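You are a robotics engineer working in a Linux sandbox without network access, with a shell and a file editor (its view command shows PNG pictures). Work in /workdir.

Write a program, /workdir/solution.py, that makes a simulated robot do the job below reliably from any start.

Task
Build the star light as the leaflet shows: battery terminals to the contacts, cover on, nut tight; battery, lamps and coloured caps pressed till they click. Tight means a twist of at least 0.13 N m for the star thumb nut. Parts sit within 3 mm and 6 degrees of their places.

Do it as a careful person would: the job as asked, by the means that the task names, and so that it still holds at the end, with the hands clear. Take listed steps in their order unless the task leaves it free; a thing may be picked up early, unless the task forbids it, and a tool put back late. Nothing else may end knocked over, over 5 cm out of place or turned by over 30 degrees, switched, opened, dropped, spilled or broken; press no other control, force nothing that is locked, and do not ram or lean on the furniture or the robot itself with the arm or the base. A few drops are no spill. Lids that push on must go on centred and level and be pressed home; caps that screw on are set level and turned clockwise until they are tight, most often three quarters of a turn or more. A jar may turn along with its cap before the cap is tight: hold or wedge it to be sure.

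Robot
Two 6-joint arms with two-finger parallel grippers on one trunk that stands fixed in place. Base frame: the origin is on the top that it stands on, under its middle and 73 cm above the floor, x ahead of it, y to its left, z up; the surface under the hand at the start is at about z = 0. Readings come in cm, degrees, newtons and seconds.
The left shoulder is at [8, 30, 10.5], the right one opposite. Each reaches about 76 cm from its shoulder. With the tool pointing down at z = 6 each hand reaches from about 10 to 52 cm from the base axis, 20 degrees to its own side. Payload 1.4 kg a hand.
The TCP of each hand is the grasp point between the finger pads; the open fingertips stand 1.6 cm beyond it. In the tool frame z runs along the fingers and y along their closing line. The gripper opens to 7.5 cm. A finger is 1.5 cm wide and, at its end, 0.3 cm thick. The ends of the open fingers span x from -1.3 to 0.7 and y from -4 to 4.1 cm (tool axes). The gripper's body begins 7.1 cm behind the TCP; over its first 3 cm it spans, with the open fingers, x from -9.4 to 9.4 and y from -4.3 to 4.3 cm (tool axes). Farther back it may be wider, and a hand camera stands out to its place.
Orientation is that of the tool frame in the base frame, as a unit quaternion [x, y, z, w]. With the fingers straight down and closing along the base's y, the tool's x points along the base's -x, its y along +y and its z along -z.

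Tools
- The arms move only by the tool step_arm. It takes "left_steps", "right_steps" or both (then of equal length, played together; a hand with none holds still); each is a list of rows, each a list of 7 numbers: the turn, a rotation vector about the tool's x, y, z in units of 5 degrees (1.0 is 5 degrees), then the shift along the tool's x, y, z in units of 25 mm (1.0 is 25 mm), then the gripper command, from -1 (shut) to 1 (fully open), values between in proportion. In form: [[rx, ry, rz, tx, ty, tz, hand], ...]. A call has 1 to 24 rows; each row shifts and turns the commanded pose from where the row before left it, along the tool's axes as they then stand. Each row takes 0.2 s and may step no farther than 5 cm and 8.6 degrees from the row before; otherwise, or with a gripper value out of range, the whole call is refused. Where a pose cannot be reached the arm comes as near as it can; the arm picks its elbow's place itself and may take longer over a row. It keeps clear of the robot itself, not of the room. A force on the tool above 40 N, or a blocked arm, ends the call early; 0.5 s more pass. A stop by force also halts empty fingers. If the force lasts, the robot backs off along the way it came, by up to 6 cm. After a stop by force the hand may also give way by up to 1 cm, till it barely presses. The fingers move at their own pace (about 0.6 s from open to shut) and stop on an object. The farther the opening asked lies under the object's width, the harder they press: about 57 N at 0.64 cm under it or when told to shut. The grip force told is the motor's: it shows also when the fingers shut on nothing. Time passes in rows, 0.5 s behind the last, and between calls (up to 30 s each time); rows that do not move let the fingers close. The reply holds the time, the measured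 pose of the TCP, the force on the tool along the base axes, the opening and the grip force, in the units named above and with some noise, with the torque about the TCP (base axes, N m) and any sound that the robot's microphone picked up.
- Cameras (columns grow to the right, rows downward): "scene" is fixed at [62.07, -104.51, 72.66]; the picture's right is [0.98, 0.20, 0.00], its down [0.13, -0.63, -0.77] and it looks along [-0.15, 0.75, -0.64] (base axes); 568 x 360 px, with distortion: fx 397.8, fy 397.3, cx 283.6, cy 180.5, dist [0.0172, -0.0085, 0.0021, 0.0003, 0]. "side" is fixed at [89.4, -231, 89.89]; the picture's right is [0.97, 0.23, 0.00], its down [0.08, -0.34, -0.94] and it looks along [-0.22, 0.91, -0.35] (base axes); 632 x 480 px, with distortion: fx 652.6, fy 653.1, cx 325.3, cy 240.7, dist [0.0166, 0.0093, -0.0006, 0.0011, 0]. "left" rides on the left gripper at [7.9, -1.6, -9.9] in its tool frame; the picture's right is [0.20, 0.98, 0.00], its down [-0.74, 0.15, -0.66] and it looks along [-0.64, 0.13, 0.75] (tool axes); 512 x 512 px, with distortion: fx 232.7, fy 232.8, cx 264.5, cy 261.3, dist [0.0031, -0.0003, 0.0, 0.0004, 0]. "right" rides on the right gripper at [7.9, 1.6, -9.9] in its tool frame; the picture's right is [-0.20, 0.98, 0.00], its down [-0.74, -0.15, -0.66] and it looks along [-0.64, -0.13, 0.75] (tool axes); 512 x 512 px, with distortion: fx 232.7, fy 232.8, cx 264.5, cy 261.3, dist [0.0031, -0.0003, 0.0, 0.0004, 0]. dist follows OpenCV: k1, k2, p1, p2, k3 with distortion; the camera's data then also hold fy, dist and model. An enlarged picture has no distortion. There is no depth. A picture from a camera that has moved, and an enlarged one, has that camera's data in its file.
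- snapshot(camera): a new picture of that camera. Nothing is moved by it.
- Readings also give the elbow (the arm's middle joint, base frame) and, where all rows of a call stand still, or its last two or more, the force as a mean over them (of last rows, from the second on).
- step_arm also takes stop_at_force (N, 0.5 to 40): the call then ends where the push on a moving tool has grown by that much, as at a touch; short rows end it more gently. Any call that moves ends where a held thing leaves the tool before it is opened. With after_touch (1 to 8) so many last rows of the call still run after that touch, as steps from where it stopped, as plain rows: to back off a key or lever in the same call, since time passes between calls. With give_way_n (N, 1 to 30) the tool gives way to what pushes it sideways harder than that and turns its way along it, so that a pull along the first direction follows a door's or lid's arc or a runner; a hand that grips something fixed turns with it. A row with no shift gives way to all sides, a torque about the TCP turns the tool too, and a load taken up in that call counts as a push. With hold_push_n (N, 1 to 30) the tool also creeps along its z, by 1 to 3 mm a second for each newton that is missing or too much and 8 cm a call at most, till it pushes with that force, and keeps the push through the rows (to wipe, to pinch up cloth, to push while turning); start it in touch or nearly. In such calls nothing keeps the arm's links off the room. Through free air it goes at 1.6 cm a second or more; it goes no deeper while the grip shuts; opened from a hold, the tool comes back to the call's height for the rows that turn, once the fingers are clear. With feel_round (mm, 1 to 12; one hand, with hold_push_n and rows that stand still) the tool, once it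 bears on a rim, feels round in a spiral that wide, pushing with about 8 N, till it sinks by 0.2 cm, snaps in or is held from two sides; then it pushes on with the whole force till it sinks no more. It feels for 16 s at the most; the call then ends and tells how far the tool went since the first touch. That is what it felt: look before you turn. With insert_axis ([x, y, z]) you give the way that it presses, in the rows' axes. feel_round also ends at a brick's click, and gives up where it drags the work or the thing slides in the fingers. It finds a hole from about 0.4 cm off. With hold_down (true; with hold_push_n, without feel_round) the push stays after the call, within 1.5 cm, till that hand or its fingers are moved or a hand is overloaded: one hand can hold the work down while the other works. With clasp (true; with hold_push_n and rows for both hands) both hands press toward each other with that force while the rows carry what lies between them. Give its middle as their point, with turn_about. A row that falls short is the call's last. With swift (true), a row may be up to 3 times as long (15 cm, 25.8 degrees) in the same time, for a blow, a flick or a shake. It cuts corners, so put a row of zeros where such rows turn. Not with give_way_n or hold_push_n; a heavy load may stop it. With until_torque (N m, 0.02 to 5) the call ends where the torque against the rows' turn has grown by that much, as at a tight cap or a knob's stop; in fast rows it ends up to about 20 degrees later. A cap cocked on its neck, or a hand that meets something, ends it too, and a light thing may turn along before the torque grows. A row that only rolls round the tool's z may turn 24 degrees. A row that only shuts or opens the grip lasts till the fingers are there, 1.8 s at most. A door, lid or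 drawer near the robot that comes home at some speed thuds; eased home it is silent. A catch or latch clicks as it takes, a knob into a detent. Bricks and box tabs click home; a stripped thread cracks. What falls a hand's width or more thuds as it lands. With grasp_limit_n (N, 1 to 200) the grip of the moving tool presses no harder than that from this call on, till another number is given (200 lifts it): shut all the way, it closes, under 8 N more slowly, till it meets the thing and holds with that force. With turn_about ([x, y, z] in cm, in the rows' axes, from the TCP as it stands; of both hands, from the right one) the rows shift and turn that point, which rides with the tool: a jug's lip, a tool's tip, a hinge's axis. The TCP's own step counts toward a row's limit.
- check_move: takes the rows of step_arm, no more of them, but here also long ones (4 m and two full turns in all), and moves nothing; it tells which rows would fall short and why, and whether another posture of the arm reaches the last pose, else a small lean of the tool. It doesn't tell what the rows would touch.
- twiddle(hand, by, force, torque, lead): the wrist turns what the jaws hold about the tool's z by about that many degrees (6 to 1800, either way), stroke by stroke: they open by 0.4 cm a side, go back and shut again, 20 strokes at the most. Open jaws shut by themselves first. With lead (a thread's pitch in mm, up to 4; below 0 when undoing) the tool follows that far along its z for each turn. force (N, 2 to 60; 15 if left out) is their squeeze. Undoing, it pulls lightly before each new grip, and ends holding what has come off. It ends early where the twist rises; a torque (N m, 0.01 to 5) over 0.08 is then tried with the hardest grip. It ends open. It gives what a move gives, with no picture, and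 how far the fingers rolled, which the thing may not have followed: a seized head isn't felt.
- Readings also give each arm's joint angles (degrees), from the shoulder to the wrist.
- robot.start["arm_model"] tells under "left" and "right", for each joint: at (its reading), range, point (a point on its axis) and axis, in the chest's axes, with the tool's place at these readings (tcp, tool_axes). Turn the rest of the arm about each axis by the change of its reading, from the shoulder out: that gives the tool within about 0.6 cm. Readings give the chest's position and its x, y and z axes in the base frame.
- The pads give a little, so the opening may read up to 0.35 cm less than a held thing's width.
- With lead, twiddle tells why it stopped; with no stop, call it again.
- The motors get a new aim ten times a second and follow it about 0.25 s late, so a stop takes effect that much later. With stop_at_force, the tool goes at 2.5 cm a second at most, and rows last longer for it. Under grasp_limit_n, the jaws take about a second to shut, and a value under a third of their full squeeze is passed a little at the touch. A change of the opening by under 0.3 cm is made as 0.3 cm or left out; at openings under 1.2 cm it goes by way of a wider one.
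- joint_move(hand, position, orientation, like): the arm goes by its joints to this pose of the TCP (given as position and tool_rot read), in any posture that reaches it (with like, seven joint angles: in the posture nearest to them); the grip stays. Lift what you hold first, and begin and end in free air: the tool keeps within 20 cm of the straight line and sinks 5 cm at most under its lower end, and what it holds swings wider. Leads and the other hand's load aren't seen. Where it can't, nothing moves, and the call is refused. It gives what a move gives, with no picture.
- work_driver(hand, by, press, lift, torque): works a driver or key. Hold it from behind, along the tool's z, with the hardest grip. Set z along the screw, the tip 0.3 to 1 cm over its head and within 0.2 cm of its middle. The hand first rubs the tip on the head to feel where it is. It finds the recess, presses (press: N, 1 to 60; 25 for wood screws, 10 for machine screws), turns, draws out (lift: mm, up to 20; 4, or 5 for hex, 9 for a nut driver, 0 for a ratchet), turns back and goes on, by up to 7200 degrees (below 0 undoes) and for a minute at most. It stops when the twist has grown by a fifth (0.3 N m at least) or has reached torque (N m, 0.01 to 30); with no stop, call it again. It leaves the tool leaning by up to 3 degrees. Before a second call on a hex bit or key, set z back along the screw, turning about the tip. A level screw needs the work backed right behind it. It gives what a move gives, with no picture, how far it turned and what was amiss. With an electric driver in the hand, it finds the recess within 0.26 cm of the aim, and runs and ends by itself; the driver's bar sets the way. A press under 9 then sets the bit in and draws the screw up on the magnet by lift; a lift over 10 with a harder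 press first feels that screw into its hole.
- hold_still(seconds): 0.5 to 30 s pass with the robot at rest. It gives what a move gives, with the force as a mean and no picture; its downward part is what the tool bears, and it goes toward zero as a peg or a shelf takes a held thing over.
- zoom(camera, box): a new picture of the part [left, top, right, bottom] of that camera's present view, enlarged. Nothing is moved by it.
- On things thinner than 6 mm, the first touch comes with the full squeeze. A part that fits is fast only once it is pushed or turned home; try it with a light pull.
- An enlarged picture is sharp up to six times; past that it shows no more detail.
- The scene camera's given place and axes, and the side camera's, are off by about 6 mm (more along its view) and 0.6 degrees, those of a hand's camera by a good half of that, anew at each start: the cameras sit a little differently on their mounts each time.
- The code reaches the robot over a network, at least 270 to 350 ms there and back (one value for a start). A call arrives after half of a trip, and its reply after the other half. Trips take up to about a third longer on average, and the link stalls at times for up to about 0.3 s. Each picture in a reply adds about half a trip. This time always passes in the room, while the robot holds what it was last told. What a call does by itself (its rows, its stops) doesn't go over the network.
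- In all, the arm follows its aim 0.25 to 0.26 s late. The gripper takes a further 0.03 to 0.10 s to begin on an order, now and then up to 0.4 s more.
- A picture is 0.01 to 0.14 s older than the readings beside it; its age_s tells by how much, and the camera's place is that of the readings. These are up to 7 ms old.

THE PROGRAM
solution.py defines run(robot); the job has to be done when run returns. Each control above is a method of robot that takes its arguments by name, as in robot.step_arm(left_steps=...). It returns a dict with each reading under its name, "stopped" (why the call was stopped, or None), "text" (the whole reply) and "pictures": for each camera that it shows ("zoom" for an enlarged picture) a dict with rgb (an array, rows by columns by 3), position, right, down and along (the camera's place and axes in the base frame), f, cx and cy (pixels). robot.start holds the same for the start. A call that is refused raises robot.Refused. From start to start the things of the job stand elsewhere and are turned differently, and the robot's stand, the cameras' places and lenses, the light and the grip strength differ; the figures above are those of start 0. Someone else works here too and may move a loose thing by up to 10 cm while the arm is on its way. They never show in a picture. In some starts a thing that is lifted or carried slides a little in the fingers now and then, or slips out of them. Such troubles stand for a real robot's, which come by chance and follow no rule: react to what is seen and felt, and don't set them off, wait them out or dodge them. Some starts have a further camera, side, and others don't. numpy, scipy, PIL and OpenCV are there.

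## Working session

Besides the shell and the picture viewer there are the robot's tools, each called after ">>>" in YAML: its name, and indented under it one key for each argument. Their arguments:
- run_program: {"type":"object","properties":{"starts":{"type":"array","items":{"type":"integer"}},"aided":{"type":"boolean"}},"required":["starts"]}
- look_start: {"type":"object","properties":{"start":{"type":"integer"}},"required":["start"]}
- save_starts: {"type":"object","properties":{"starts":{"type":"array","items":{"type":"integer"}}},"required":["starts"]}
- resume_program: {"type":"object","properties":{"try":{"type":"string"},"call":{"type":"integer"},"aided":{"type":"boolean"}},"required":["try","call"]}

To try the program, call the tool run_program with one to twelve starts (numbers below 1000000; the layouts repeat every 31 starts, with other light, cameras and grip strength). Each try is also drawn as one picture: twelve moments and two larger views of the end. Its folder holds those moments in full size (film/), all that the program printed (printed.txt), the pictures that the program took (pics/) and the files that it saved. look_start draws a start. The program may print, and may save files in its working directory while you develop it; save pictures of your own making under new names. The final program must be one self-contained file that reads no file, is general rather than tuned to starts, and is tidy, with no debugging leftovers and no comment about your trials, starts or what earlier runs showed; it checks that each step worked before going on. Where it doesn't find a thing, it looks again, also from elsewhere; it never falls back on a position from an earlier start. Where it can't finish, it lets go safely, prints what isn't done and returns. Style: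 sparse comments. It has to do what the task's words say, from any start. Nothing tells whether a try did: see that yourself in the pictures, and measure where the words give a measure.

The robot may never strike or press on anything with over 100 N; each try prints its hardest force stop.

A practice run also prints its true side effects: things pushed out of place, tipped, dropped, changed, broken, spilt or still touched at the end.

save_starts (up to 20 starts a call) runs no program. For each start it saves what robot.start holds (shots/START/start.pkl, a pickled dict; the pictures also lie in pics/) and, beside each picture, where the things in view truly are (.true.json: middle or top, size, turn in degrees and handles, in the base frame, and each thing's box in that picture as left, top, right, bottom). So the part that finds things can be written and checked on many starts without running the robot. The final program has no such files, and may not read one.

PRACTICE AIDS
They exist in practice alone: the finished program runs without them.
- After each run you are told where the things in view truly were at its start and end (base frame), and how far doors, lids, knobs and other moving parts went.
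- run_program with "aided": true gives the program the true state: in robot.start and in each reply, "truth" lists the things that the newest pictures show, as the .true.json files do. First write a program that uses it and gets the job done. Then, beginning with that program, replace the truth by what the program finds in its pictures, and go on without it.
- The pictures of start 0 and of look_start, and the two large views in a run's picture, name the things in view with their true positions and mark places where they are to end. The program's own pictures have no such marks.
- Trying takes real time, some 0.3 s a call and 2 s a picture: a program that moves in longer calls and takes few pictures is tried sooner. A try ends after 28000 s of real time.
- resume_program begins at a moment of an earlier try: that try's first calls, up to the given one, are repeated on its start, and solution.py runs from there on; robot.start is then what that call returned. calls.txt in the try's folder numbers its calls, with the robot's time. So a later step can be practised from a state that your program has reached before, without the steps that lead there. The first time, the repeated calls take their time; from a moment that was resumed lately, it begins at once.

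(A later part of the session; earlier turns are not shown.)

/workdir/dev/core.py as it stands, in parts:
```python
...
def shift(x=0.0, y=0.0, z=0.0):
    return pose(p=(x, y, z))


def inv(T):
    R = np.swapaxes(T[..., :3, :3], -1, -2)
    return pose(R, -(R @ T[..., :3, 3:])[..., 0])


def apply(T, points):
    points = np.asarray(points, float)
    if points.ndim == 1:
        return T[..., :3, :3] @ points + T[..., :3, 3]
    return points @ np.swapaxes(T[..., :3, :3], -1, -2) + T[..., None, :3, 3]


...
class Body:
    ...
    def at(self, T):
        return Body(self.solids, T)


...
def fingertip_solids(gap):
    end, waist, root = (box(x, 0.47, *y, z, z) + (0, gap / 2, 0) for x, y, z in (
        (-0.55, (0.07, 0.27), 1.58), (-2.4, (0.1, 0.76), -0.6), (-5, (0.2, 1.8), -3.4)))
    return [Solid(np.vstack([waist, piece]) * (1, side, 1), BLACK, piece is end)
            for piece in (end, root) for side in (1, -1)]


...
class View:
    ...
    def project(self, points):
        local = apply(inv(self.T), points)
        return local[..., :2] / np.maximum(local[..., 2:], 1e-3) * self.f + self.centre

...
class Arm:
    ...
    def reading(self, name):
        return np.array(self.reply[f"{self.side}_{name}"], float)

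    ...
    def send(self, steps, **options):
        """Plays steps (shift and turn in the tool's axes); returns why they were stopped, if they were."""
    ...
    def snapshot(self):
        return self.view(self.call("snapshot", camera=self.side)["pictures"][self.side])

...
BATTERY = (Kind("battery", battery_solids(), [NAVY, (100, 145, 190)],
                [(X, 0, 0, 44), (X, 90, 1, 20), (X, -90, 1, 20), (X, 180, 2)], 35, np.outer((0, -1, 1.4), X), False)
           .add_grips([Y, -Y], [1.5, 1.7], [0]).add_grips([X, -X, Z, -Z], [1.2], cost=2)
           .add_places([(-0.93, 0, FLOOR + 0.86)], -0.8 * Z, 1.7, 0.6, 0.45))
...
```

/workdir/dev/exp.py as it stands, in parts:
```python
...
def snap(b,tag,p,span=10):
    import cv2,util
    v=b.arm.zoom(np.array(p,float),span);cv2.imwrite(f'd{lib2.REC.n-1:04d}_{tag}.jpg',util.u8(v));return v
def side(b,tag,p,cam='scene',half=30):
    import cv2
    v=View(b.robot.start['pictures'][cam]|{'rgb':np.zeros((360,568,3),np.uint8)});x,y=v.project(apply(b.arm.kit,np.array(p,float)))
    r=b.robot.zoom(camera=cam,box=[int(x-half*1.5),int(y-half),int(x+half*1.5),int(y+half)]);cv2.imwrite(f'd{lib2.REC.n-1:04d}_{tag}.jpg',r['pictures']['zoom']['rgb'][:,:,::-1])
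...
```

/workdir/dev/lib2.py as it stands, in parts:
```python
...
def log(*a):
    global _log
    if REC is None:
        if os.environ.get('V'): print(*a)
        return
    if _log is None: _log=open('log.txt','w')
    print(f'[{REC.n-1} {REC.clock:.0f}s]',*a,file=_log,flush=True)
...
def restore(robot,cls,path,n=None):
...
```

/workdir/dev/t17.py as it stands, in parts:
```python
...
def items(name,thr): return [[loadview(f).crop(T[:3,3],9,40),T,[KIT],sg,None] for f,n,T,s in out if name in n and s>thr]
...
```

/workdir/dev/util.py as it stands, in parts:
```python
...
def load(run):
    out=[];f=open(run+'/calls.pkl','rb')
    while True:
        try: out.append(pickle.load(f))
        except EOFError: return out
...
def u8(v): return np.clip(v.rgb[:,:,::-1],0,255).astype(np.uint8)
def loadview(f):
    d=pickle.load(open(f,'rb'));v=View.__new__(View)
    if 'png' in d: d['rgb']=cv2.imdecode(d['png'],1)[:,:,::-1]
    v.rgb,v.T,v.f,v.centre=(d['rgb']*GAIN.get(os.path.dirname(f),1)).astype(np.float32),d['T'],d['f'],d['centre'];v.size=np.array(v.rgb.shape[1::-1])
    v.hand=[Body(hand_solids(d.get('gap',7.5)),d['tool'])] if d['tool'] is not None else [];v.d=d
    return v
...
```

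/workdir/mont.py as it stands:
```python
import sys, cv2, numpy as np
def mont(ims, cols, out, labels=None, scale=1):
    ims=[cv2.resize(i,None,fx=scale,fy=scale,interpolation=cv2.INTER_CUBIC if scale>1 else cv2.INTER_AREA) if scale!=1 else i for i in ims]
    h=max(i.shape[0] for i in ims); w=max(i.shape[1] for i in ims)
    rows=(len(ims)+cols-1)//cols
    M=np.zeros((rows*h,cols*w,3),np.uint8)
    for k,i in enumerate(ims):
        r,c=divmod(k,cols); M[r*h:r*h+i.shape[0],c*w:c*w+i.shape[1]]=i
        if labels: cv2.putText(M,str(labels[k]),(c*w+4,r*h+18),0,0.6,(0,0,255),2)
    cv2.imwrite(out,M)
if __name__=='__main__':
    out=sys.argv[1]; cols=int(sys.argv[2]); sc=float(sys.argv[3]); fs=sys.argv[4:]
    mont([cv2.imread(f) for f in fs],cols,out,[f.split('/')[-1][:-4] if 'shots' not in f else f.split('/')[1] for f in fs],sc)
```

```bash
cd /workdir && ./L 023_start1 | grep "CHOOSE\|plan \|set down\|bring" | tail -8; echo; ./L 023_start10 "CHOOSE lamp" | grep "CHOOSE\|plan \|set down\|bring\|TROUBLE" | head -40; grep -h -A1 "sunk" runs/02[23]_start*/log.txt | head -0; for d in runs/02[23]_start*; do echo $d; ./L $(basename $d) "bring battery" 120 | sed '/CHOOSE cover/q' | grep "sunk\|felt\|SOUND\|press\|TROUBLE" | head -8; done
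```

```text
[1296 2005s] plan lamp 6.6 open 3.17 width 1.57 False tool z [ 0. 0. -1.] y [ 0.34 -0.94 -0. ] [-0. 0.22 -0. -0. 0.16 0.04]
[1302 2017s] set down lamp 6.0 [-25. -3. 1.68] [-1. 0. 0.] [ 0.01 -0. -1. ] [-1. -0. 0.]
[1307 2024s] CHOOSE lamp [ 6.58 12.36]
[1310 2026s] plan lamp 6.6 open 3.17 width 1.57 False tool z [-0.01 -0. -1. ] y [ 0.35 -0.94 0. ] [-0.09 0.08 -0. -0. -0.62 -0.21]
[1320 2041s] set down lamp 6.0 [-25. -3. 1.68] [-1. 0. 0.] [ 0.01 -0. -1. ] [-1. -0. 0.]
[1325 2048s] CHOOSE lamp [ 6.58 12.35]
[1328 2050s] plan lamp 6.6 open 3.17 width 1.57 False tool z [-0.01 -0. -1. ] y [ 0.34 -0.94 -0. ] [ 0.01 0.11 -0. -0. -0.6 -0.17]
[1334 2061s] set down lamp 6.0 [-25. -3. 1.68] [-1. 0. 0.] [ 0.01 -0. -1. ] [-1. -0. 0.]

[244 463s] CHOOSE lamp [ 7.73 5.36 6.97 4.91 18.24]
[247 472s] plan lamp 4.3 open 2.57 width 1.57 True tool z [-0.25 0.57 -0.78] y [-0.91 -0.4 0. ] [ 0.07 -0.07 -0.05 -0.17 0.89 -0.2 ]
[253 483s] bring lamp [ inf inf inf inf 3.76 5.86 1.86 3.96 2.62 4.72] [ 0.74 -0.12 -0.66]
[279 522s] CHOOSE lamp [ 7.58 5.6 6.84 17.91]
[282 531s] plan lamp 5.2 open 3.17 width 1.57 True tool z [-0.67 -0.25 -0.7 ] y [ 0.35 -0.94 0. ] [ 0.12 -0.06 -0.11 0.36 -0.61 0.36]
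[290 545s] bring lamp [ inf 12.15 inf inf 2.36 4.46 1.57 3.67] [ 0.69 0.14 -0.71]
[324 587s] CHOOSE lamp [ 7.67 6.77 18.11]
[328 593s] plan lamp 6.6 open 3.17 width 1.57 False tool z [-0. 0. -1.] y [-0.21 -0.98 -0. ] [-0.12 -0.27 -0.01 -0. -0.55 0.14]
[334 606s] set down lamp 2.8 [-19. -5. 1.68] [-1. 0. 0.] [-0. 0. -1.] [-1. -0. 0.]
[339 614s] CHOOSE lamp [ 8.14 3.78 17.89]
[343 623s] plan lamp 2.4 open 3.17 width 1.57 True tool z [ 0.67 0.25 -0.7 ] y [-0.35 0.94 -0. ] [ 0.15 0.14 -0.14 -0.42 -0.51 -0.42]
[349 635s] bring lamp [5.94 6.64 inf inf 0.51 3.51] [-0.24 0.66 -0.71]
[381 685s] CHOOSE lamp [ 7.69 18.03]
[384 693s] plan lamp 8.1 open 3.17 width 1.57 False tool z [-0.37 0.61 -0.71] y [-0.86 -0.52 -0. ] [-0.06 -0.17 -0.16 0.16 0.53 0.16]
[390 706s] set down lamp 8.1 [-25. -3. 1.68] [-1. 0. 0.] [-0.72 0. -0.7 ] [-1. -0. 0.]
[395 715s] CHOOSE lamp [ 6.96 17.99]
[398 721s] plan lamp 6.5 open 2.57 width 1.57 True tool z [ 0.65 0. -0.76] y [ 0.01 -1. -0. ] [-0.32 0.13 -0.26 0.27 0.3 -0.32]
[404 732s] bring lamp [0.41 3.41 0.53 3.45] [ 0.66 0.38 -0.65]
[434 774s] CHOOSE lamp [18.33]
[437 779s] plan lamp 21.9 open 2.31 width 1.61 False tool z [-0.09 0.37 -0.92] y [-0.82 -0.55 -0.14] [-0.19 -0.21 -0.14 -2.59 1.2 -3.77]
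[444 793s] set down lamp 7.0 [-22. -10. 1.68] [-1. 0. 0.] [ 0.02 0.02 -1. ] [-0.87 0.5 0. ]
[449 803s] CHOOSE lamp [6.5]
[452 804s] plan lamp 6.7 open 3.17 width 1.57 False tool z [-0. -0.01 -1. ] y [-0.88 0.47 0. ] [-0.16 0.02 -0.02 0.01 0.53 -1.71]
[458 815s] set down lamp 6.9 [-22. -10. 1.68] [-1. 0. 0.] [-0. -0.02 -1. ] [-1. -0. 0.]
[463 822s] CHOOSE lamp [6.5]
[466 824s] plan lamp 6.6 open 3.17 width 1.57 False tool z [-0. -0.01 -1. ] y [-0.87 0.49 0. ] [-0.1 0.09 -0.01 0. 0.48 -0.61]
[476 838s] set down lamp 6.9 [-22. -10. 1.68] [-1. 0. 0.] [ 0. -0. -1.] [-1. -0. 0.]
[481 845s] CHOOSE lamp [6.51]
[484 847s] plan lamp 6.5 open 3.17 width 1.57 False tool z [-0. -0.01 -1. ] y [-0.87 0.49 0. ] [-0.07 -0.09 -0.01 0. 0.48 -0.43]
[490 858s] set down lamp 6.9 [-22. -10. 1.68] [-1. 0. 0.] [ 0. -0. -1.] [-1. -0. 0.]
[495 865s] CHOOSE lamp [6.51]
[498 867s] plan lamp 6.6 open 3.17 width 1.57 False tool z [-0. -0.01 -1. ] y [-0.87 0.49 -0. ] [-0.01 0.04 -0.01 0. 0.5 -0.97]
[504 878s] set down lamp 6.9 [-22. -10. 1.68] [-1. 0. 0.] [ 0. 0. -1.] [-1. -0. 0.]
[509 884s] CHOOSE lamp [6.49]
[512 886s] plan lamp 6.5 open 3.17 width 1.57 False tool z [-0. -0.01 -1. ] y [-0.87 0.49 -0. ] [ 0.11 -0.05 -0.01 0. 0.53 -0.43]
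[518 897s] set down lamp 6.9 [-22. -10. 1.68] [-1. 0. 0.] [ 0.01 -0. -1. ] [-1. -0. 0.]
[523 903s] CHOOSE lamp [6.51]
[526 905s] plan lamp 6.7 open 3.17 width 1.57 False tool z [-0.01 -0.01 -1. ] y [-0.87 0.5 -0. ] [-0.24 0.08 -0.01 0. 0.59 -0.13]
[533 917s] set down lamp 6.9 [-22. -10. 1.68] [-1. 0. 0.] [ 0.01 -0. -1. ] [-1. -0. 0.]
[538 924s] CHOOSE lamp [6.49]
runs/022_start0
[52 108s] sunk [ 0.13 -0.03 -0.15] 0.09 [2.4 1.5 8.9]
[53 110s] SOUND heard snap
[53 110s] press 12 [-0.67 0.13 4.29] [-1.8 1.7 14.3] 2.52
runs/022_start1
[58 106s] sunk [ 0. -0.17 0.44] 0.57 [1.5 2.9 5. ]
[59 124s] felt [ 0.06 -0.19 0.38] 0.67 [ 2.4 2.2 10.8]
[60 141s] felt [-0.13 -0.15 0.42] 0.65 [ 3.7 -0.1 8.6]
[60 141s] TROUBLE the battery did not go in
[71 154s] sunk [-0.07 -0.12 0.42] 0.57 [3. 1.5 5.6]
[72 171s] felt [ 0.01 -0.17 0.33] 0.5 [-2.1 0.1 6.4]
[73 188s] felt [-0.24 -0.19 0.3 ] 0.56 [4.2 0.9 9.9]
[74 190s] press 12 [-0.86 -0.31 4.93] [ 2.6 1.4 13.6] 2.52
runs/022_start10
[57 104s] sunk [0.02 0.05 0.6 ] 0.89 [ 3.6 0.4 10.4]
[58 121s] felt [0.04 0.11 0.09] 0.4 [ 4.9 -1.5 11.3]
[59 123s] press 12 [-0.72 0.05 4.58] [ 0. -1.1 11.1] 2.52
[60 125s] press 19 [-0.73 0.03 4.52] [ 2.7 -1.8 19.3] 2.52
[70 138s] press 8 [-0.92 -0.05 5.56] [-0.5 -1.2 9.4] 0.0
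[71 140s] SOUND heard snap
[71 140s] press 16 [-0.95 -0.12 5.38] [ 1.9 -2.9 16.4] 0.0
[72 142s] pressed [-0.16 -0.06 -0.2 ]
runs/022_start15
[53 94s] SOUND heard snap
[53 94s] sunk [ 0.11 -0.16 -0.16] 0.08 [1. 0.9 9.1]
runs/022_start17
[67 135s] sunk [ 0.09 -0.1 0. ] 0.21 [2.1 0.3 7.5]
[68 137s] SOUND heard snap
[68 137s] press 12 [-0.8 0.03 4.37] [ 4.2 -0.8 15. ] 2.53
runs/022_start2
[56 106s] sunk [ 0.04 -0. 0.01] 0.13 [-2.5 -2.4 4.4]
[57 108s] SOUND heard snap
[57 108s] press 12 [-0.88 0.07 4.51] [ 4.5 -0.5 14.4] 2.52
runs/022_start4
[55 105s] SOUND heard snap
[55 105s] sunk [ 0.11 -0.07 -0.06] 0.04 [-6.4 -1.3 3.6]
runs/022_start6
[63 126s] sunk [-0.07 -0.08 0.2 ] 0.35 [3.8 1.3 5.5]
[64 128s] SOUND heard snap
[64 128s] press 12 [-0.87 0.05 4.78] [ 2.9 0.3 10.5] 2.52
runs/023_start1
[61 113s] sunk [ 0.04 -0.06 0.38] 0.45 [-4.9 -0.8 2.7]
[62 115s] press 10 [-0.72 -0.05 5.03] [-4.1 -0.1 8.2] 2.52
[63 117s] press 17 [-0.74 -0.07 4.95] [-3.8 0.7 16.3] 2.52
[64 119s] press 24 [-0.78 -0.14 4.75] [-2.1 2.6 24.1] 2.52
[65 121s] press 30 [-0.84 -0.29 4.27] [-2. 2.8 29.5] 2.52
[66 123s] press 30 [-0.83 -0.27 4.15] [-6. 2.6 27.9] 2.56
[67 124s] TROUBLE the battery did not go in
[84 145s] sunk [-0.01 -0.09 0.25] 0.36 [-1.1 0.4 4.1]
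runs/023_start10
[74 143s] sunk [0.04 0.03 0.02] 0.14 [-0.5 -0.7 4.5]
[75 145s] press 10 [-0.96 0.12 4.4 ] [ 0.9 -1.6 9. ] 2.52
[76 147s] SOUND heard snap
[76 147s] press 17 [-0.93 0.11 4.2 ] [ 4.8 -1.3 17. ] 2.52
runs/023_start14
[66 128s] SOUND heard snap
[66 128s] sunk [-0.09 0.02 -0.06] 0.05 [-2.7 -3. 4.1]
runs/023_start2
[57 114s] sunk [-0.03 0.01 0.01] 0.19 [-2.4 -0.7 6.6]
[58 116s] press 10 [-0.99 0.05 4.6 ] [ 2. -1.5 11.3] 2.52
[59 118s] SOUND heard snap
[59 118s] press 17 [-0.97 0.03 4.43] [ 3.8 -0.9 18.7] 2.52
```

```bash
cd /workdir && cat dev/exp.py dev/lib2.py dev/fake.py dev/t20.py; sed -n 55,70p runs/023_start1/calls.txt | cut -c1-200; ls runs/023_start1 | head -30; python3 -c "
import json;d=json.load(open('shots/1/pics/000_scene.true.json')) if 0 else None" ; ls shots/1 shots/1/pics
```

```text
from lib2 import *
from core import *
import lib2
def show(b,tag,T,pt=np.array([0,0,1.])):
    a=b.arm;log(tag,'miss',a.miss(T,pt),'rot',untwist(inv(T)@a.T)[3:],'F',a.reading('ft_force'),'w',a.width)
def text(b): log('   TEXT',b.arm.reply['text'].replace('\n',' | ')[:900]);log('   KEYS',list(b.arm.reply))
def snap(b,tag,p,span=10):
    import cv2,util
    v=b.arm.zoom(np.array(p,float),span);cv2.imwrite(f'd{lib2.REC.n-1:04d}_{tag}.jpg',util.u8(v));return v
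def side(b,tag,p,cam='scene',half=30):
    import cv2
    v=View(b.robot.start['pictures'][cam]|{'rgb':np.zeros((360,568,3),np.uint8)});x,y=v.project(apply(b.arm.kit,np.array(p,float)))
    r=b.robot.zoom(camera=cam,box=[int(x-half*1.5),int(y-half),int(x+half*1.5),int(y+half)]);cv2.imwrite(f'd{lib2.REC.n-1:04d}_{tag}.jpg',r['pictures']['zoom']['rgb'][:,:,::-1])
def fetch(b,part,goals):
    for _ in range(4):
        if b.pick(part,goals): return
        b.set_down(goals)
def begin(robot,cls):
    robot=Rec(robot);b=robot.bench=cls(robot)
    b.park_other_arm();b.calibrate();b.survey(lambda: not b.missing());checkpoint(b,'surveyed');return b
def tx(b): 
    r=b.arm.reply;log('   R',{k.replace('right_',''):v for k,v in r.items() if not k.startswith('left') and k not in('truth','text','pictures','chest position','chest axes','right_elbow','right_tool_rot','clock','right_ft_force','right_position')})
def truth(b,*names):
    r=b.robot.snapshot(camera='right');t=r.get('truth')
    if isinstance(t,dict): t=sum((v for v in t.values() if isinstance(v,list)),[])
    log('   TRUTH',[(x['name'][-9:],x['centre'],x['yaw'],x['tilt']) for x in t if any(n in x['name'] for n in names) and abs(x['centre'][0]-42.5)<13 and abs(x['centre'][1]+18)<13])
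import sys,pickle,time,os
sys.path[:0]=['/workdir/dev']
import numpy as np
np.set_printoptions(suppress=True,linewidth=250,precision=2)
_log=None;REC=None
def log(*a):
    global _log
    if REC is None:
        if os.environ.get('V'): print(*a)
        return
    if _log is None: _log=open('log.txt','w')
    print(f'[{REC.n-1} {REC.clock:.0f}s]',*a,file=_log,flush=True)
def dump(v,name,bodies,others,**kw):
    if REC is None: return
    import cv2,util
    im=util.draw(v,bodies,others,1,step=6);cv2.imwrite(f'd{REC.n-1:04d}_{name}.jpg',im)
    pickle.dump(dict(kw,png=cv2.imencode('.png',util.u8(v))[1],T=v.T,f=v.f,centre=v.centre,tool=v.hand[0].T,gap=REC.gap,gain=REC.bench.arm.gain,bodies=[b.T for b in bodies],parts=[(p.kind.name,p.body and p.body.T) for p in REC.bench.parts]),open(f'd{REC.n-1:04d}_{name}.pkl','wb'))
class Rec:
    """wraps robot, records all replies (pictures lie in pics/)"""
    def __init__(s,robot):
        global REC
        REC=s;s.robot=robot;s.start=robot.start;s.Refused=robot.Refused;s.n=0;s.f=open('calls.pkl','wb');s.clock=0;s.gap=7.5;s.save('start',{},robot.start)
    def save(s,name,kw,r):
        d={k:v for k,v in r.items() if k!='pictures'};d['pictures']={k:{a:b for a,b in v.items() if a!='rgb'} for k,v in r.get('pictures',{}).items()}
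        pickle.dump((s.n,name,kw,d),s.f);s.f.flush();s.n+=1;s.last=r;s.clock=r.get('clock',s.clock);s.gap=r.get('right_grip_width',s.gap)
        if r.get('stopped'): log('   STOP',name,r['stopped'])
        for k,v in r.items():
            if 'sound' in k or 'hear' in k or 'micro' in k: log('   SOUND',k,v)
    def __getattr__(s,name):
        def call(**kw):
            r=getattr(s.robot,name)(**kw);s.save(name,kw,r);return r
        return call
def checkpoint(b,tag=''):
    if REC is None: return
    a,c=b.arm,b.calibration
    st=dict(n=REC.n,start=REC.start,arm={k:v for k,v in vars(a).items() if k not in('robot',)},cal={k:v for k,v in vars(c).items() if k!='arm'},
        parts=[{k:(v.T if k=='body' and v else v) for k,v in vars(p).items() if k!='kind'} for p in b.parts],held=b.held and b.parts.index(b.held),perches=b.perches,lookouts=None,star=b.star.T)
    st['start']={**REC.start,'pictures':{k:{**v,'rgb':np.zeros(v['rgb'].shape[:2]+(0,),np.uint8)} for k,v in REC.start['pictures'].items()}}
    pickle.dump(st,open(f'cp{REC.n-1}.pkl','wb'));log('CHECKPOINT',tag)
def restore(robot,cls,path,n=None):
    import core
    st=pickle.load(open(path,'rb'));r=Rec(robot);r.start=st['start'];r.n=st['n'] if n is None else n+1;b=r.bench=cls(r);vars(b.arm).update(st['arm'])
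    if 'right_position' in robot.start: b.arm.reply=robot.start
    b.calibration=core.Calibration.__new__(core.Calibration);vars(b.calibration).update(st['cal'],arm=b.arm)
    for p,d in zip(b.parts,st['parts']):
        vars(p).update(d);p.body=None if d['body'] is None else p.kind.shape.at(d['body'])
        if p.place is not None: p.place=min(p.kind.places,key=lambda x:np.abs(x-p.place).sum())
    b.held=None if st['held'] is None else b.parts[st['held']];b.perches=st['perches'];b.lookouts=st['lookouts'];b.star=core.STAR.at(st.get('star',np.eye(4)));b.lay_ground()
    return b
from util import *
class FakeRobot:
    def __init__(s,n): s.start=pickle.load(open(f'/workdir/shots/{n}/start.pkl','rb'))
LAY=pickle.load(open('/workdir/dev/layouts.pkl','rb'))
def fake_bench(n,seed=0,cls=None):
    b=(cls or Bench)(FakeRobot(n));K=b.arm.kit=true_kit(f'start{n}');b.lay_ground();rng=np.random.default_rng(seed);b.parts=[]
    for t in LAY[n]:
        k=kind_of(t['name']);p=apply(inv(K),np.array(t['centre']));part=Part(k);yaw=t['yaw']+45
        if k.is_round: R=rot(Z,yaw+rng.choice([90,-90]))@rot(Y,t['tilt'])
        else: R=rot(Z,yaw)
        if t['tilt'] not in (0,90):
            d=terrain(b.ground,p[:2],k.radius+.3)[1]
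            if d is not None: R=rot(Z,heading(d)+180*(t['tilt']<90))@rot(Y,t['tilt']) if k.is_round else rot(np.cross(Z,d),t['tilt'])@R
        part.body=k.shape.at(pose(R,p));b.parts.append(part)
    return b
from fake import *
import time
for n in sorted(LAY)[int(sys.argv[1])::2]:
    b=fake_bench(n,cls=Builder);a=b.arm;out=[];t=time.time()
    a.reply=dict(a.reply,right_position=[35,-18,15],right_tool_rot=[0,1,0,0])
    for p in list(b.parts):
        g=b.plan(p,b.space(p));c=g.cost;base=apply(a.kit,p.body.p);r=norm((base-a.base)[:2])
        ax=a.kit[:3,:3]@p.body.T[:3,2]
        if c>15: out.append(f"{p.kind.name[:6]} c{c:.0f} r{r:.0f} kit{p.body.p[:2].round()} z{p.body.p[2]:.1f} ax{angle_between(ax,(base-a.base)*(1,1,0)):.0f}")
    print(n,f'{time.time()-t:.0f}s',' | '.join(out),flush=True)
55 105.0 s step_arm
56 106.0 s step_arm
57 107.2 s step_arm
58 108.5 s step_arm
59 109.5 s step_arm
60 111.1 s step_arm
61 113.1 s step_arm
62 115.1 s step_arm
63 117.1 s step_arm
64 119.1 s step_arm
65 121.1 s step_arm
66 123.1 s step_arm
67 124.5 s step_arm
68 126.1 s step_arm
69 127.7 s step_arm
70 129.1 s step_arm
calls.pkl
calls.txt
cp1008.pkl
cp1022.pkl
cp1036.pkl
cp1053.pkl
cp1067.pkl
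cp1081.pkl
cp1095.pkl
cp1110.pkl
cp1124.pkl
cp1139.pkl
cp1154.pkl
cp1168.pkl
cp1184.pkl
cp1201.pkl
cp1216.pkl
cp1234.pkl
cp1248.pkl
cp1262.pkl
cp1276.pkl
cp1293.pkl
cp1307.pkl
cp1325.pkl
cp1339.pkl
cp144.pkl
cp153.pkl
cp171.pkl
cp182.pkl
cp302.pkl
shots/1:
pics
start.pkl

shots/1/pics:
000_left.json
000_left.png
000_left.true.json
000_right.json
000_right.png
000_right.true.json
000_scene.json
000_scene.png
000_scene.true.json
000_side.json
000_side.png
000_side.true.json
```

```bash
cd /workdir && python3 - <<'E'
import json
d=json.load(open('shots/1/pics/000_scene.true.json'))
print(json.dumps(d)[:900])
E
cat > solution.py <<'E'
import sys; sys.path.insert(0,'/workdir/dev')
from exp import *
def run(robot):
    b=restore(robot,Builder,'/workdir/runs/023_start1/cp47.pkl',61);a=b.arm
    def tr():
        r=b.robot.snapshot(camera='right');t=r.get('truth')
        if isinstance(t,dict): t=sum((v for v in t.values() if isinstance(v,list)),[])
        for x in t:
            if 'battery'==x['name'][-7:] or 'case' in x['name']: log(x['name'],{k:v for k,v in x.items() if k not in('name','box','size')})
        log('tool',a.T[:3,3],a.T[:3,:3].ravel(),a.reading('ft_force'))
    tr();snap(b,'a',(-0.9,0,3.3),9);side(b,'s',(-0.9,0,3.3),half=20)
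    for d in ((0,.15),(0,-.3),(0,.15),(.15,0),(-.3,0),(.15,0)):
        T=shift(*d)@a.T
        a.send([np.r_[a.T[:3,:3].T@np.r_[d,0],0,0,0],np.zeros(6),np.zeros(6)],hold_push_n=5);log('d',d);tr()
E
ls runs/023_start1/cp4* runs/023_start1/cp3*
```

```text
{"time_s": 0.0, "things": [{"name": "star battery cover", "centre": [25.5, 4.0, 2.1], "size": [8.0, 4.0, 2.3], "yaw": 128.0, "tilt": 0, "foot_top_z": [0.9, 3.2], "box": [334, 131, 360, 154]}, {"name": "block battery", "centre": [15.8, -4.7, 1.8], "size": [4.8, 2.6, 1.7], "yaw": -141.0, "tilt": 0, "foot_top_z": [0.9, 2.6], "box": [309, 116, 323, 129]}, {"name": "star thumb nut", "centre": [18.0, -13.3, 1.6], "size": [2.4, 2.4, 1.4], "yaw": 26.0, "tilt": 0, "foot_top_z": [0.9, 2.3], "box": [289, 126, 297, 134]}, {"name": "push-in lamp", "centre": [20.5, -1.1, 1.7], "size": [1.6, 1.6, 3.0], "yaw": -64.0, "tilt": 90, "foot_top_z": [0.9, 2.5], "box": [326, 129, 333, 136]}, {"name": "red lamp cap", "centre": [50.7, -41.9, 2.8], "size": [3.9, 3.7, 4.6], "yaw": -103.0, "tilt": 90, "foot_top_z": [0.9, 4.6], "box": [196, 213, 213, 231]}, {"name": "push-in lamp", "centre": [35.2, -0.6, 1.7], "size"
runs/023_start1/cp302.pkl
runs/023_start1/cp311.pkl
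runs/023_start1/cp324.pkl
runs/023_start1/cp339.pkl
runs/023_start1/cp348.pkl
runs/023_start1/cp361.pkl
runs/023_start1/cp37.pkl
runs/023_start1/cp375.pkl
runs/023_start1/cp389.pkl
runs/023_start1/cp399.pkl
runs/023_start1/cp410.pkl
runs/023_start1/cp424.pkl
runs/023_start1/cp440.pkl
runs/023_start1/cp454.pkl
runs/023_start1/cp468.pkl
runs/023_start1/cp47.pkl
runs/023_start1/cp482.pkl
runs/023_start1/cp499.pkl
```

>>> resume_program:
  try: "023_start1"
  call: 61
  aided: true

```text
start 1: the program ran to its end; ended at 126 s after 15 calls; force stops 0; side effects: wk battery is still touched; picture: runs/024_start1/film.png
truly, at the start (base frame, cm): star battery cover middle [25.5, 4.0, 2.1], turned 128.0 degrees; block battery middle [15.8, -4.7, 1.8], turned -141.0 degrees; star thumb nut middle [18.0, -13.3, 1.6], turned 26.0 degrees; push-in lamp middle [20.5, -1.1, 1.7], turned -64.0 degrees; red lamp cap middle [50.7, -41.9, 2.8], turned -103.0 degrees; push-in lamp middle [35.2, -0.6, 1.7], turned -36.0 degrees; green lamp cap middle [52.9, -34.4, 2.8], turned 146.0 degrees; push-in lamp middle [20.0, -6.5, 1.7], turned -16.0 degrees; yellow lamp cap middle [59.0, -29.5, 2.8], turned -13.0 degrees; push-in lamp middle [32.8, 18.8, 0.8], turned 74.0 degrees; blue lamp cap middle [55.6, -47.4, 2.8], turned -100.0 degrees; push-in lamp middle [26.7, 10.2, 1.7], turned -99.0 degrees; pink lamp cap middle [68.9, -36.5, 2.8], turned 176.0 degrees; kraft party bag middle [45.8, 23.3, 6.5]; star light case middle [43.6, -17.2, 3.3], turned -45.0 degrees; star light kit board middle [43.3, -17.5, 1.1], turned -45.0 degrees
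truly, at the end (base frame, cm): star battery cover middle [25.5, 4.0, 2.1], turned 128.0 degrees; block battery middle [41.7, -17.8, 3.8], turned -44.0 degrees; star thumb nut middle [18.0, -13.3, 1.6], turned 26.0 degrees; push-in lamp middle [20.6, -1.2, 1.7], turned -66.0 degrees; red lamp cap middle [50.7, -41.9, 2.8], turned -103.0 degrees; push-in lamp middle [35.3, -0.6, 1.7], turned -38.0 degrees; green lamp cap middle [52.9, -34.4, 2.8], turned 146.0 degrees; push-in lamp middle [20.1, -6.5, 1.7], turned -11.0 degrees; yellow lamp cap middle [59.0, -29.5, 2.8], turned -13.0 degrees; push-in lamp middle [32.8, 18.8, 0.8], turned 74.0 degrees; blue lamp cap middle [55.6, -47.4, 2.8], turned -100.0 degrees; push-in lamp middle [26.7, 10.1, 1.7], turned -96.0 degrees; pink lamp cap middle [68.9, -36.5, 2.8], turned 176.0 degrees; star light case middle [43.6, -17.2, 3.3], turned -45.0 degrees; star light kit board middle [43.3, -17.5, 1.1], turned -45.0 degrees; favour box middle [10.5, 58.2, 3.3], turned 50.0 degrees
```

```bash
cd /workdir && cat runs/024_start1/log.txt; python3 mont.py m.png 3 1 runs/024_start1/d*.jpg runs/023_start1/d0050_hand.jpg runs/023_start1/d0052_sight.jpg runs/023_start1/d0114_sits.jpg runs/023_start1/d0119_sits.jpg
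```

```text
[62 113s] block battery {'centre': [41.7, -17.8, 3.8], 'yaw': -44.0, 'tilt': 2, 'foot_top_z': [2.9, 4.7]}
[62 113s] star light case {'centre': [43.6, -17.2, 3.3], 'yaw': -45.0, 'tilt': 0, 'foot_top_z': [0.9, 5.7]}
[62 113s] tool [-0.73 -0.05  5.08] [ 1.    0.01 -0.02  0.01 -1.   -0.02 -0.02  0.02 -1.  ] [-5.7 -1.9  1.8]
[65 116s] d (0, 0.15)
[66 116s] block battery {'centre': [41.7, -17.8, 3.8], 'yaw': -44.0, 'tilt': 2, 'foot_top_z': [2.9, 4.7]}
[66 116s] star light case {'centre': [43.6, -17.2, 3.3], 'yaw': -45.0, 'tilt': 0, 'foot_top_z': [0.9, 5.7]}
[66 116s] tool [-0.77 -0.04  5.03] [ 1.    0.01 -0.02  0.01 -1.   -0.02 -0.02  0.02 -1.  ] [-3.9 -0.4  8.9]
[67 118s] d (0, -0.3)
[68 118s] block battery {'centre': [41.7, -17.8, 3.8], 'yaw': -44.0, 'tilt': 2, 'foot_top_z': [2.9, 4.7]}
[68 118s] star light case {'centre': [43.6, -17.2, 3.3], 'yaw': -45.0, 'tilt': 0, 'foot_top_z': [0.9, 5.7]}
[68 118s] tool [-0.73 -0.07  5.09] [ 1.    0.01 -0.01  0.01 -1.   -0.02 -0.01  0.02 -1.  ] [0.8 2.3 6.1]
[69 120s] d (0, 0.15)
[70 120s] block battery {'centre': [41.7, -17.8, 3.8], 'yaw': -44.0, 'tilt': 2, 'foot_top_z': [2.9, 4.7]}
[70 120s] star light case {'centre': [43.6, -17.2, 3.3], 'yaw': -45.0, 'tilt': 0, 'foot_top_z': [0.9, 5.7]}
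[70 120s] tool [-0.74 -0.06  5.08] [ 1.    0.01 -0.01  0.01 -1.   -0.02 -0.01  0.02 -1.  ] [-1.5  0.1  5.3]
[71 121s] d (0.15, 0)
[72 121s] block battery {'centre': [41.7, -17.8, 3.8], 'yaw': -45.0, 'tilt': 2, 'foot_top_z': [2.9, 4.7]}
[72 121s] star light case {'centre': [43.6, -17.2, 3.3], 'yaw': -45.0, 'tilt': 0, 'foot_top_z': [0.9, 5.7]}
[72 121s] tool [-0.68 -0.07  5.05] [ 1.    0.01 -0.02  0.01 -1.   -0.02 -0.02  0.02 -1.  ] [-6.5  0.8  6.2]
[73 123s] d (-0.3, 0)
[74 123s] block battery {'centre': [41.7, -17.8, 3.8], 'yaw': -44.0, 'tilt': 2, 'foot_top_z': [2.9, 4.7]}
[74 123s] star light case {'centre': [43.6, -17.2, 3.3], 'yaw': -45.0, 'tilt': 0, 'foot_top_z': [0.9, 5.7]}
[74 123s] tool [-0.84 -0.    5.09] [ 1.    0.01 -0.02  0.01 -1.   -0.02 -0.02  0.02 -1.  ] [-1.7 -0.1  4.5]
[75 125s] d (0.15, 0)
[76 125s] block battery {'centre': [41.7, -17.8, 3.8], 'yaw': -44.0, 'tilt': 2, 'foot_top_z': [2.9, 4.7]}
[76 125s] star light case {'centre': [43.6, -17.2, 3.3], 'yaw': -45.0, 'tilt': 0, 'foot_top_z': [0.9, 5.7]}
[76 125s] tool [-0.72 -0.05  5.05] [ 1.    0.01 -0.02  0.01 -1.   -0.02 -0.02  0.02 -1.  ] [-2.4 -0.3  6.7]
```

View /workdir/m.png

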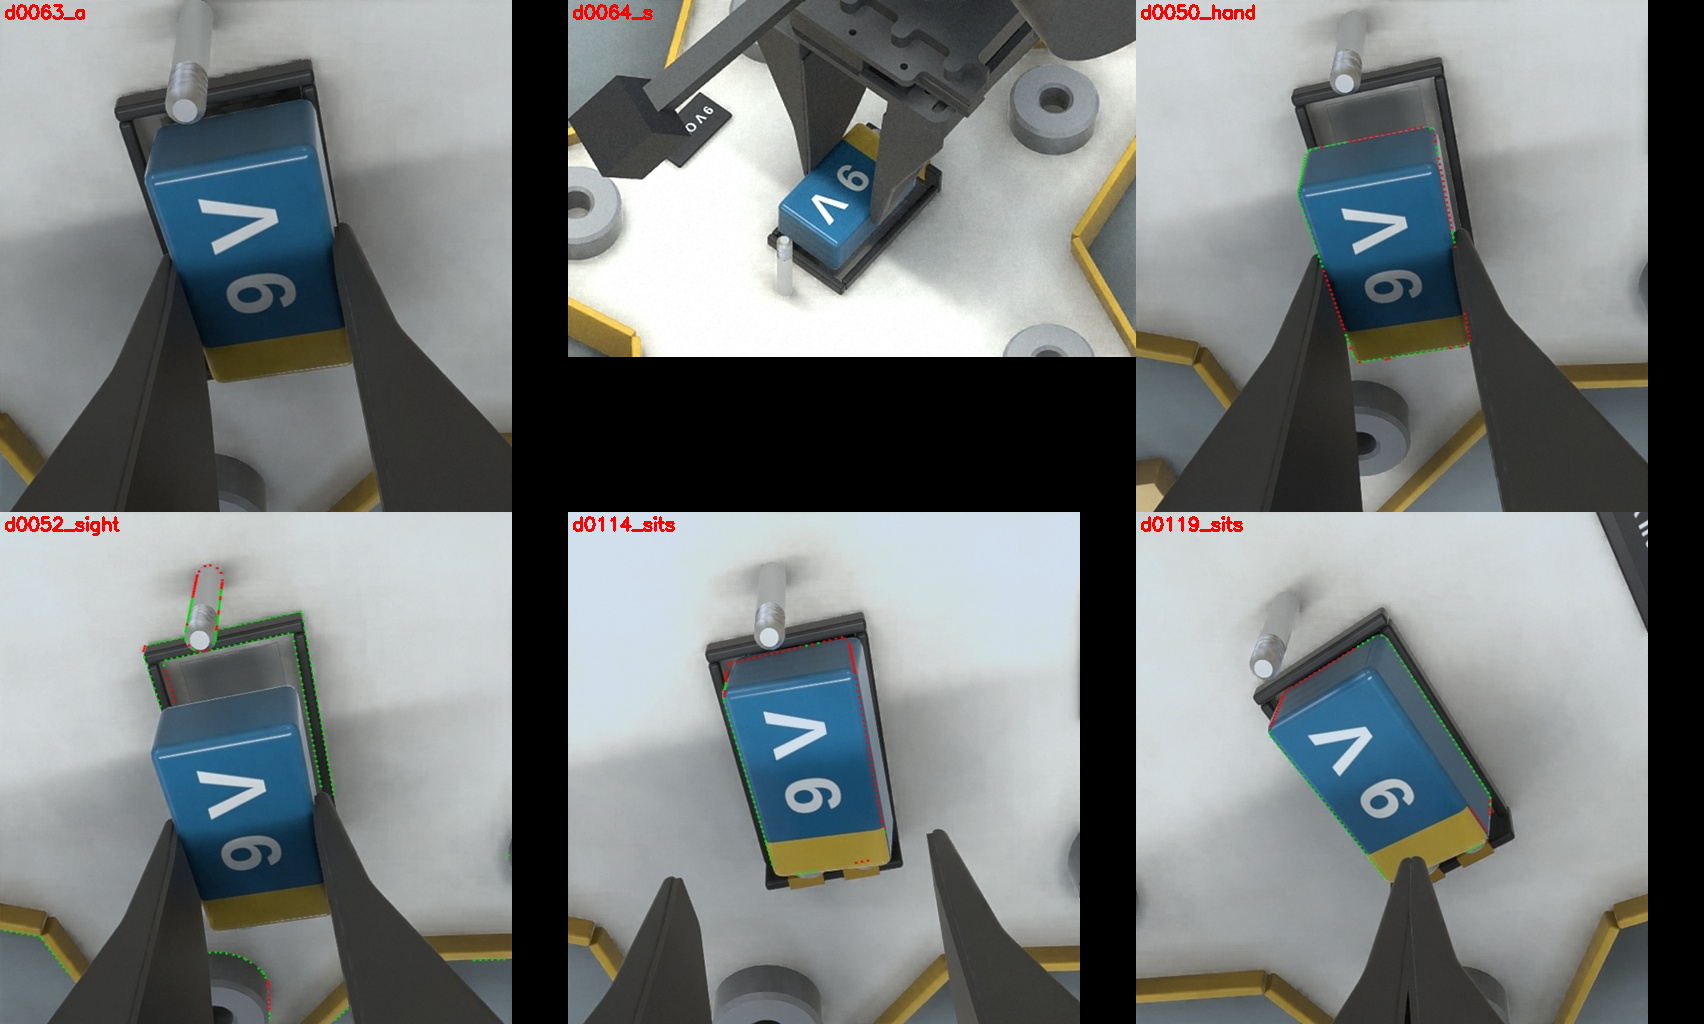

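```bash
cd /workdir && cat dev/util.py | head -60; cat > dev/t34.py <<'E'
from util import *
import glob
ims=[]
for d in ['023_start1','023_start2','023_start10','023_start14','022_start1','022_start10']:
    f=sorted(glob.glob(f'/workdir/runs/{d}/d*_hand.pkl'))[0];D=pickle.load(open(f,'rb'));v=loadview(f)
    v=v[0] if isinstance(v,tuple) else v
    im=cv2.resize(u8(v),None,fx=2,fy=2,interpolation=cv2.INTER_CUBIC)
    T=D['tool']@shift(0,0,0)@inv(D['tool'])@D['start'];ih=inv(D['tool'])@D['bodies'][0];print(d,ih[:3,3],(inv(D['tool'])@D['start'])[:3,3],(inv(D['tool'])@v.T)[:3,3])
    for body,col in((BATTERY.shape.at(D['bodies'][0]),(0,0,255)),(Body(fingertip_solids(D['gap']),D['tool']),(0,255,0))):
        for s in body.solids[:2]:
            p=v.project(apply(body.T,s.points))*2+.5;h=cv2.convexHull(p.astype(np.float32));cv2.polylines(im,[(h*16).astype(np.int32)],True,col,1,cv2.LINE_AA,4)
    c=(v.project(D['bodies'][0][:3,3])*2).astype(int);ims.append(im[c[1]-330:c[1]+230,c[0]-280:c[0]+280])
cv2.imwrite('/workdir/m.png',np.vstack([np.hstack(ims[:3]),np.hstack(ims[3:])]))
E
cd dev && python3 t34.py
```

```text
import sys,json,glob,pickle,time
sys.path[:0]=['/workdir/dev','/workdir']
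from core import *
import core
from mont import mont
np.set_printoptions(suppress=True,linewidth=200,precision=2)
def loadpic(p):
    c=json.load(open(p[:-4]+'.json'));c['rgb']=cv2.imread(p)[:,:,::-1].copy();return c
def load(run):
    out=[];f=open(run+'/calls.pkl','rb')
    while True:
        try: out.append(pickle.load(f))
        except EOFError: return out
def draw(v,bodies,others=(),sc=1,col=(0,0,255),step=5,im=None):
    if im is None: im=cv2.resize(u8(v),None,fx=sc,fy=sc,interpolation=cv2.INTER_CUBIC if sc>=1 else cv2.INTER_AREA)
    for b in bodies:
        P,n,c,_=outline(b,v,list(others),step)
        if not len(P): continue
        f,w=nearest_edges(edge_response(v,v.project(P),n,c,3,1.1),3);w=w/(1+(f/1.2)**2)**2
        for p,ww in zip((v.project(P)+.5)*sc-.5,w): cv2.circle(im,tuple(np.rint(p*16).astype(int)),10,(0,220,0) if ww>.25 else col,-1,cv2.LINE_AA,4)
    return im
def bundle(make,key,items,free,reaches=(6,4,3,3),psig=.2):
    """items: [view,T,others,sigma,frame or None]; refines PRM[key][free] and poses"""
    n=len(free);P=core.PRM[key]
    X0=[it[1].copy() for it in items]
    for L in reaches:
        S=make();dS=[]
        for j in free: P[j]+=1e-3;dS.append(np.vstack([s.points for s in make()]));P[j]-=1e-3
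        V0=np.vstack([s.points for s in S]);off=np.cumsum([0]+[len(s.points) for s in S]);B=[]
        for v,T,o,sg,F in items:
            pl,nn,c,src=outline(Body(S,T),v,o,4);F=pose(p=T[:3,3]) if F is None else F
            J=edge_jacobian(v,pl,nn,F);k,ia,ib=src[:,:3].astype(int).T;t=src[:,3:]
            K=np.array([((((d-V0)[off[k]+ia]*(1-t)+(d-V0)[off[k]+ib]*t)@T[:3,:3].T@F[:3,:3])*J[:,:3]).sum(1)*1e3 for d in dS]).T
            B.append((J,K,*nearest_edges(edge_response(v,v.project(pl),nn,c,L,1+L/24),L),F))
        x=np.zeros(n+6*len(items))
        for it in range(6):
            H=np.zeros((len(x),)*2);g=np.zeros(len(x));H[:n,:n]=np.eye(n)/psig**2;q=[]
            for i,(J,K,d,w,F) in enumerate(B):
                ix=np.r_[0:n,n+6*i:n+6*i+6];M=np.c_[K,J];r=d-M@x[ix];W=w/(1+(r/max(1,L/(2+it)))**2)**2
                H[np.ix_(ix,ix)]+=M.T@(M*W[:,None]);g[ix]+=M.T@(W*d);e=untwist(inv(F)@items[i][1]@inv(X0[i])@F);s=np.array(items[i][3])
                H[ix[n:],ix[n:]]+=9/s**2;g[ix[n:]]-=9*e/s**2;q.append(W.mean())
            x=np.linalg.solve(H,g)
        for a,j in enumerate(free): P[j]+=x[a]
        for i,it in enumerate(items): F=B[i][4];it[1]=F@twist(x[n+6*i:n+6*i+6])@inv(F)@it[1]
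    print(key,np.round(P,3).tolist(),'support',np.round(np.mean(q),2))
GAIN=pickle.load(open('/workdir/dev/gain.pkl','rb'))
def u8(v): return np.clip(v.rgb[:,:,::-1],0,255).astype(np.uint8)
def loadview(f):
    d=pickle.load(open(f,'rb'));v=View.__new__(View)
    if 'png' in d: d['rgb']=cv2.imdecode(d['png'],1)[:,:,::-1]
    v.rgb,v.T,v.f,v.centre=(d['rgb']*GAIN.get(os.path.dirname(f),1)).astype(np.float32),d['T'],d['f'],d['centre'];v.size=np.array(v.rgb.shape[1::-1])
    v.hand=[Body(hand_solids(d.get('gap',7.5)),d['tool'])] if d['tool'] is not None else [];v.d=d
    return v
def kind_of(name):
    if 'cap' in name: return CAPS[name.split()[0]]
    return {'push-in lamp':LAMP,'star thumb nut':NUT,'block battery':BATTERY,'star battery cover':COVER}.get(name)
def true_kit(run):
    s=int(run.split('start')[1].split('/')[0].split('_')[0])%31
    return pose(rot(Z,-45),{13:(39.04,-21.76,0),17:(35.54,-25.26,0),27:(39.04,-21.76,0),28:(39.04,-21.76,0)}.get(s,(42.54,-18.26,0)))
G0=stamp(np.zeros(CELLS,np.float32),KIT)
023_start1 [ 0.01 -0.03  1.5 ] [0.13 0.   1.46] [  8.12   1.8  -10.22]
023_start2 [-0.04  0.02  1.38] [-0.03  0.    1.37] [ 8.14  1.66 -9.82]
023_start10 [-0.04  0.04  1.21] [ 0.02 -0.    1.25] [  7.55   1.29 -10.12]
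023_start14 [-0.27  0.    1.55] [-0.16 -0.    1.59] [ 7.73  1.62 -9.74]
022_start1 [-0.02 -0.04  1.54] [ 0.06 -0.    1.47] [  8.12   1.78 -10.14]
022_start10 [-0.04  0.02  1.37] [-0.15 -0.    1.39] [  7.54   1.28 -10.01]
```

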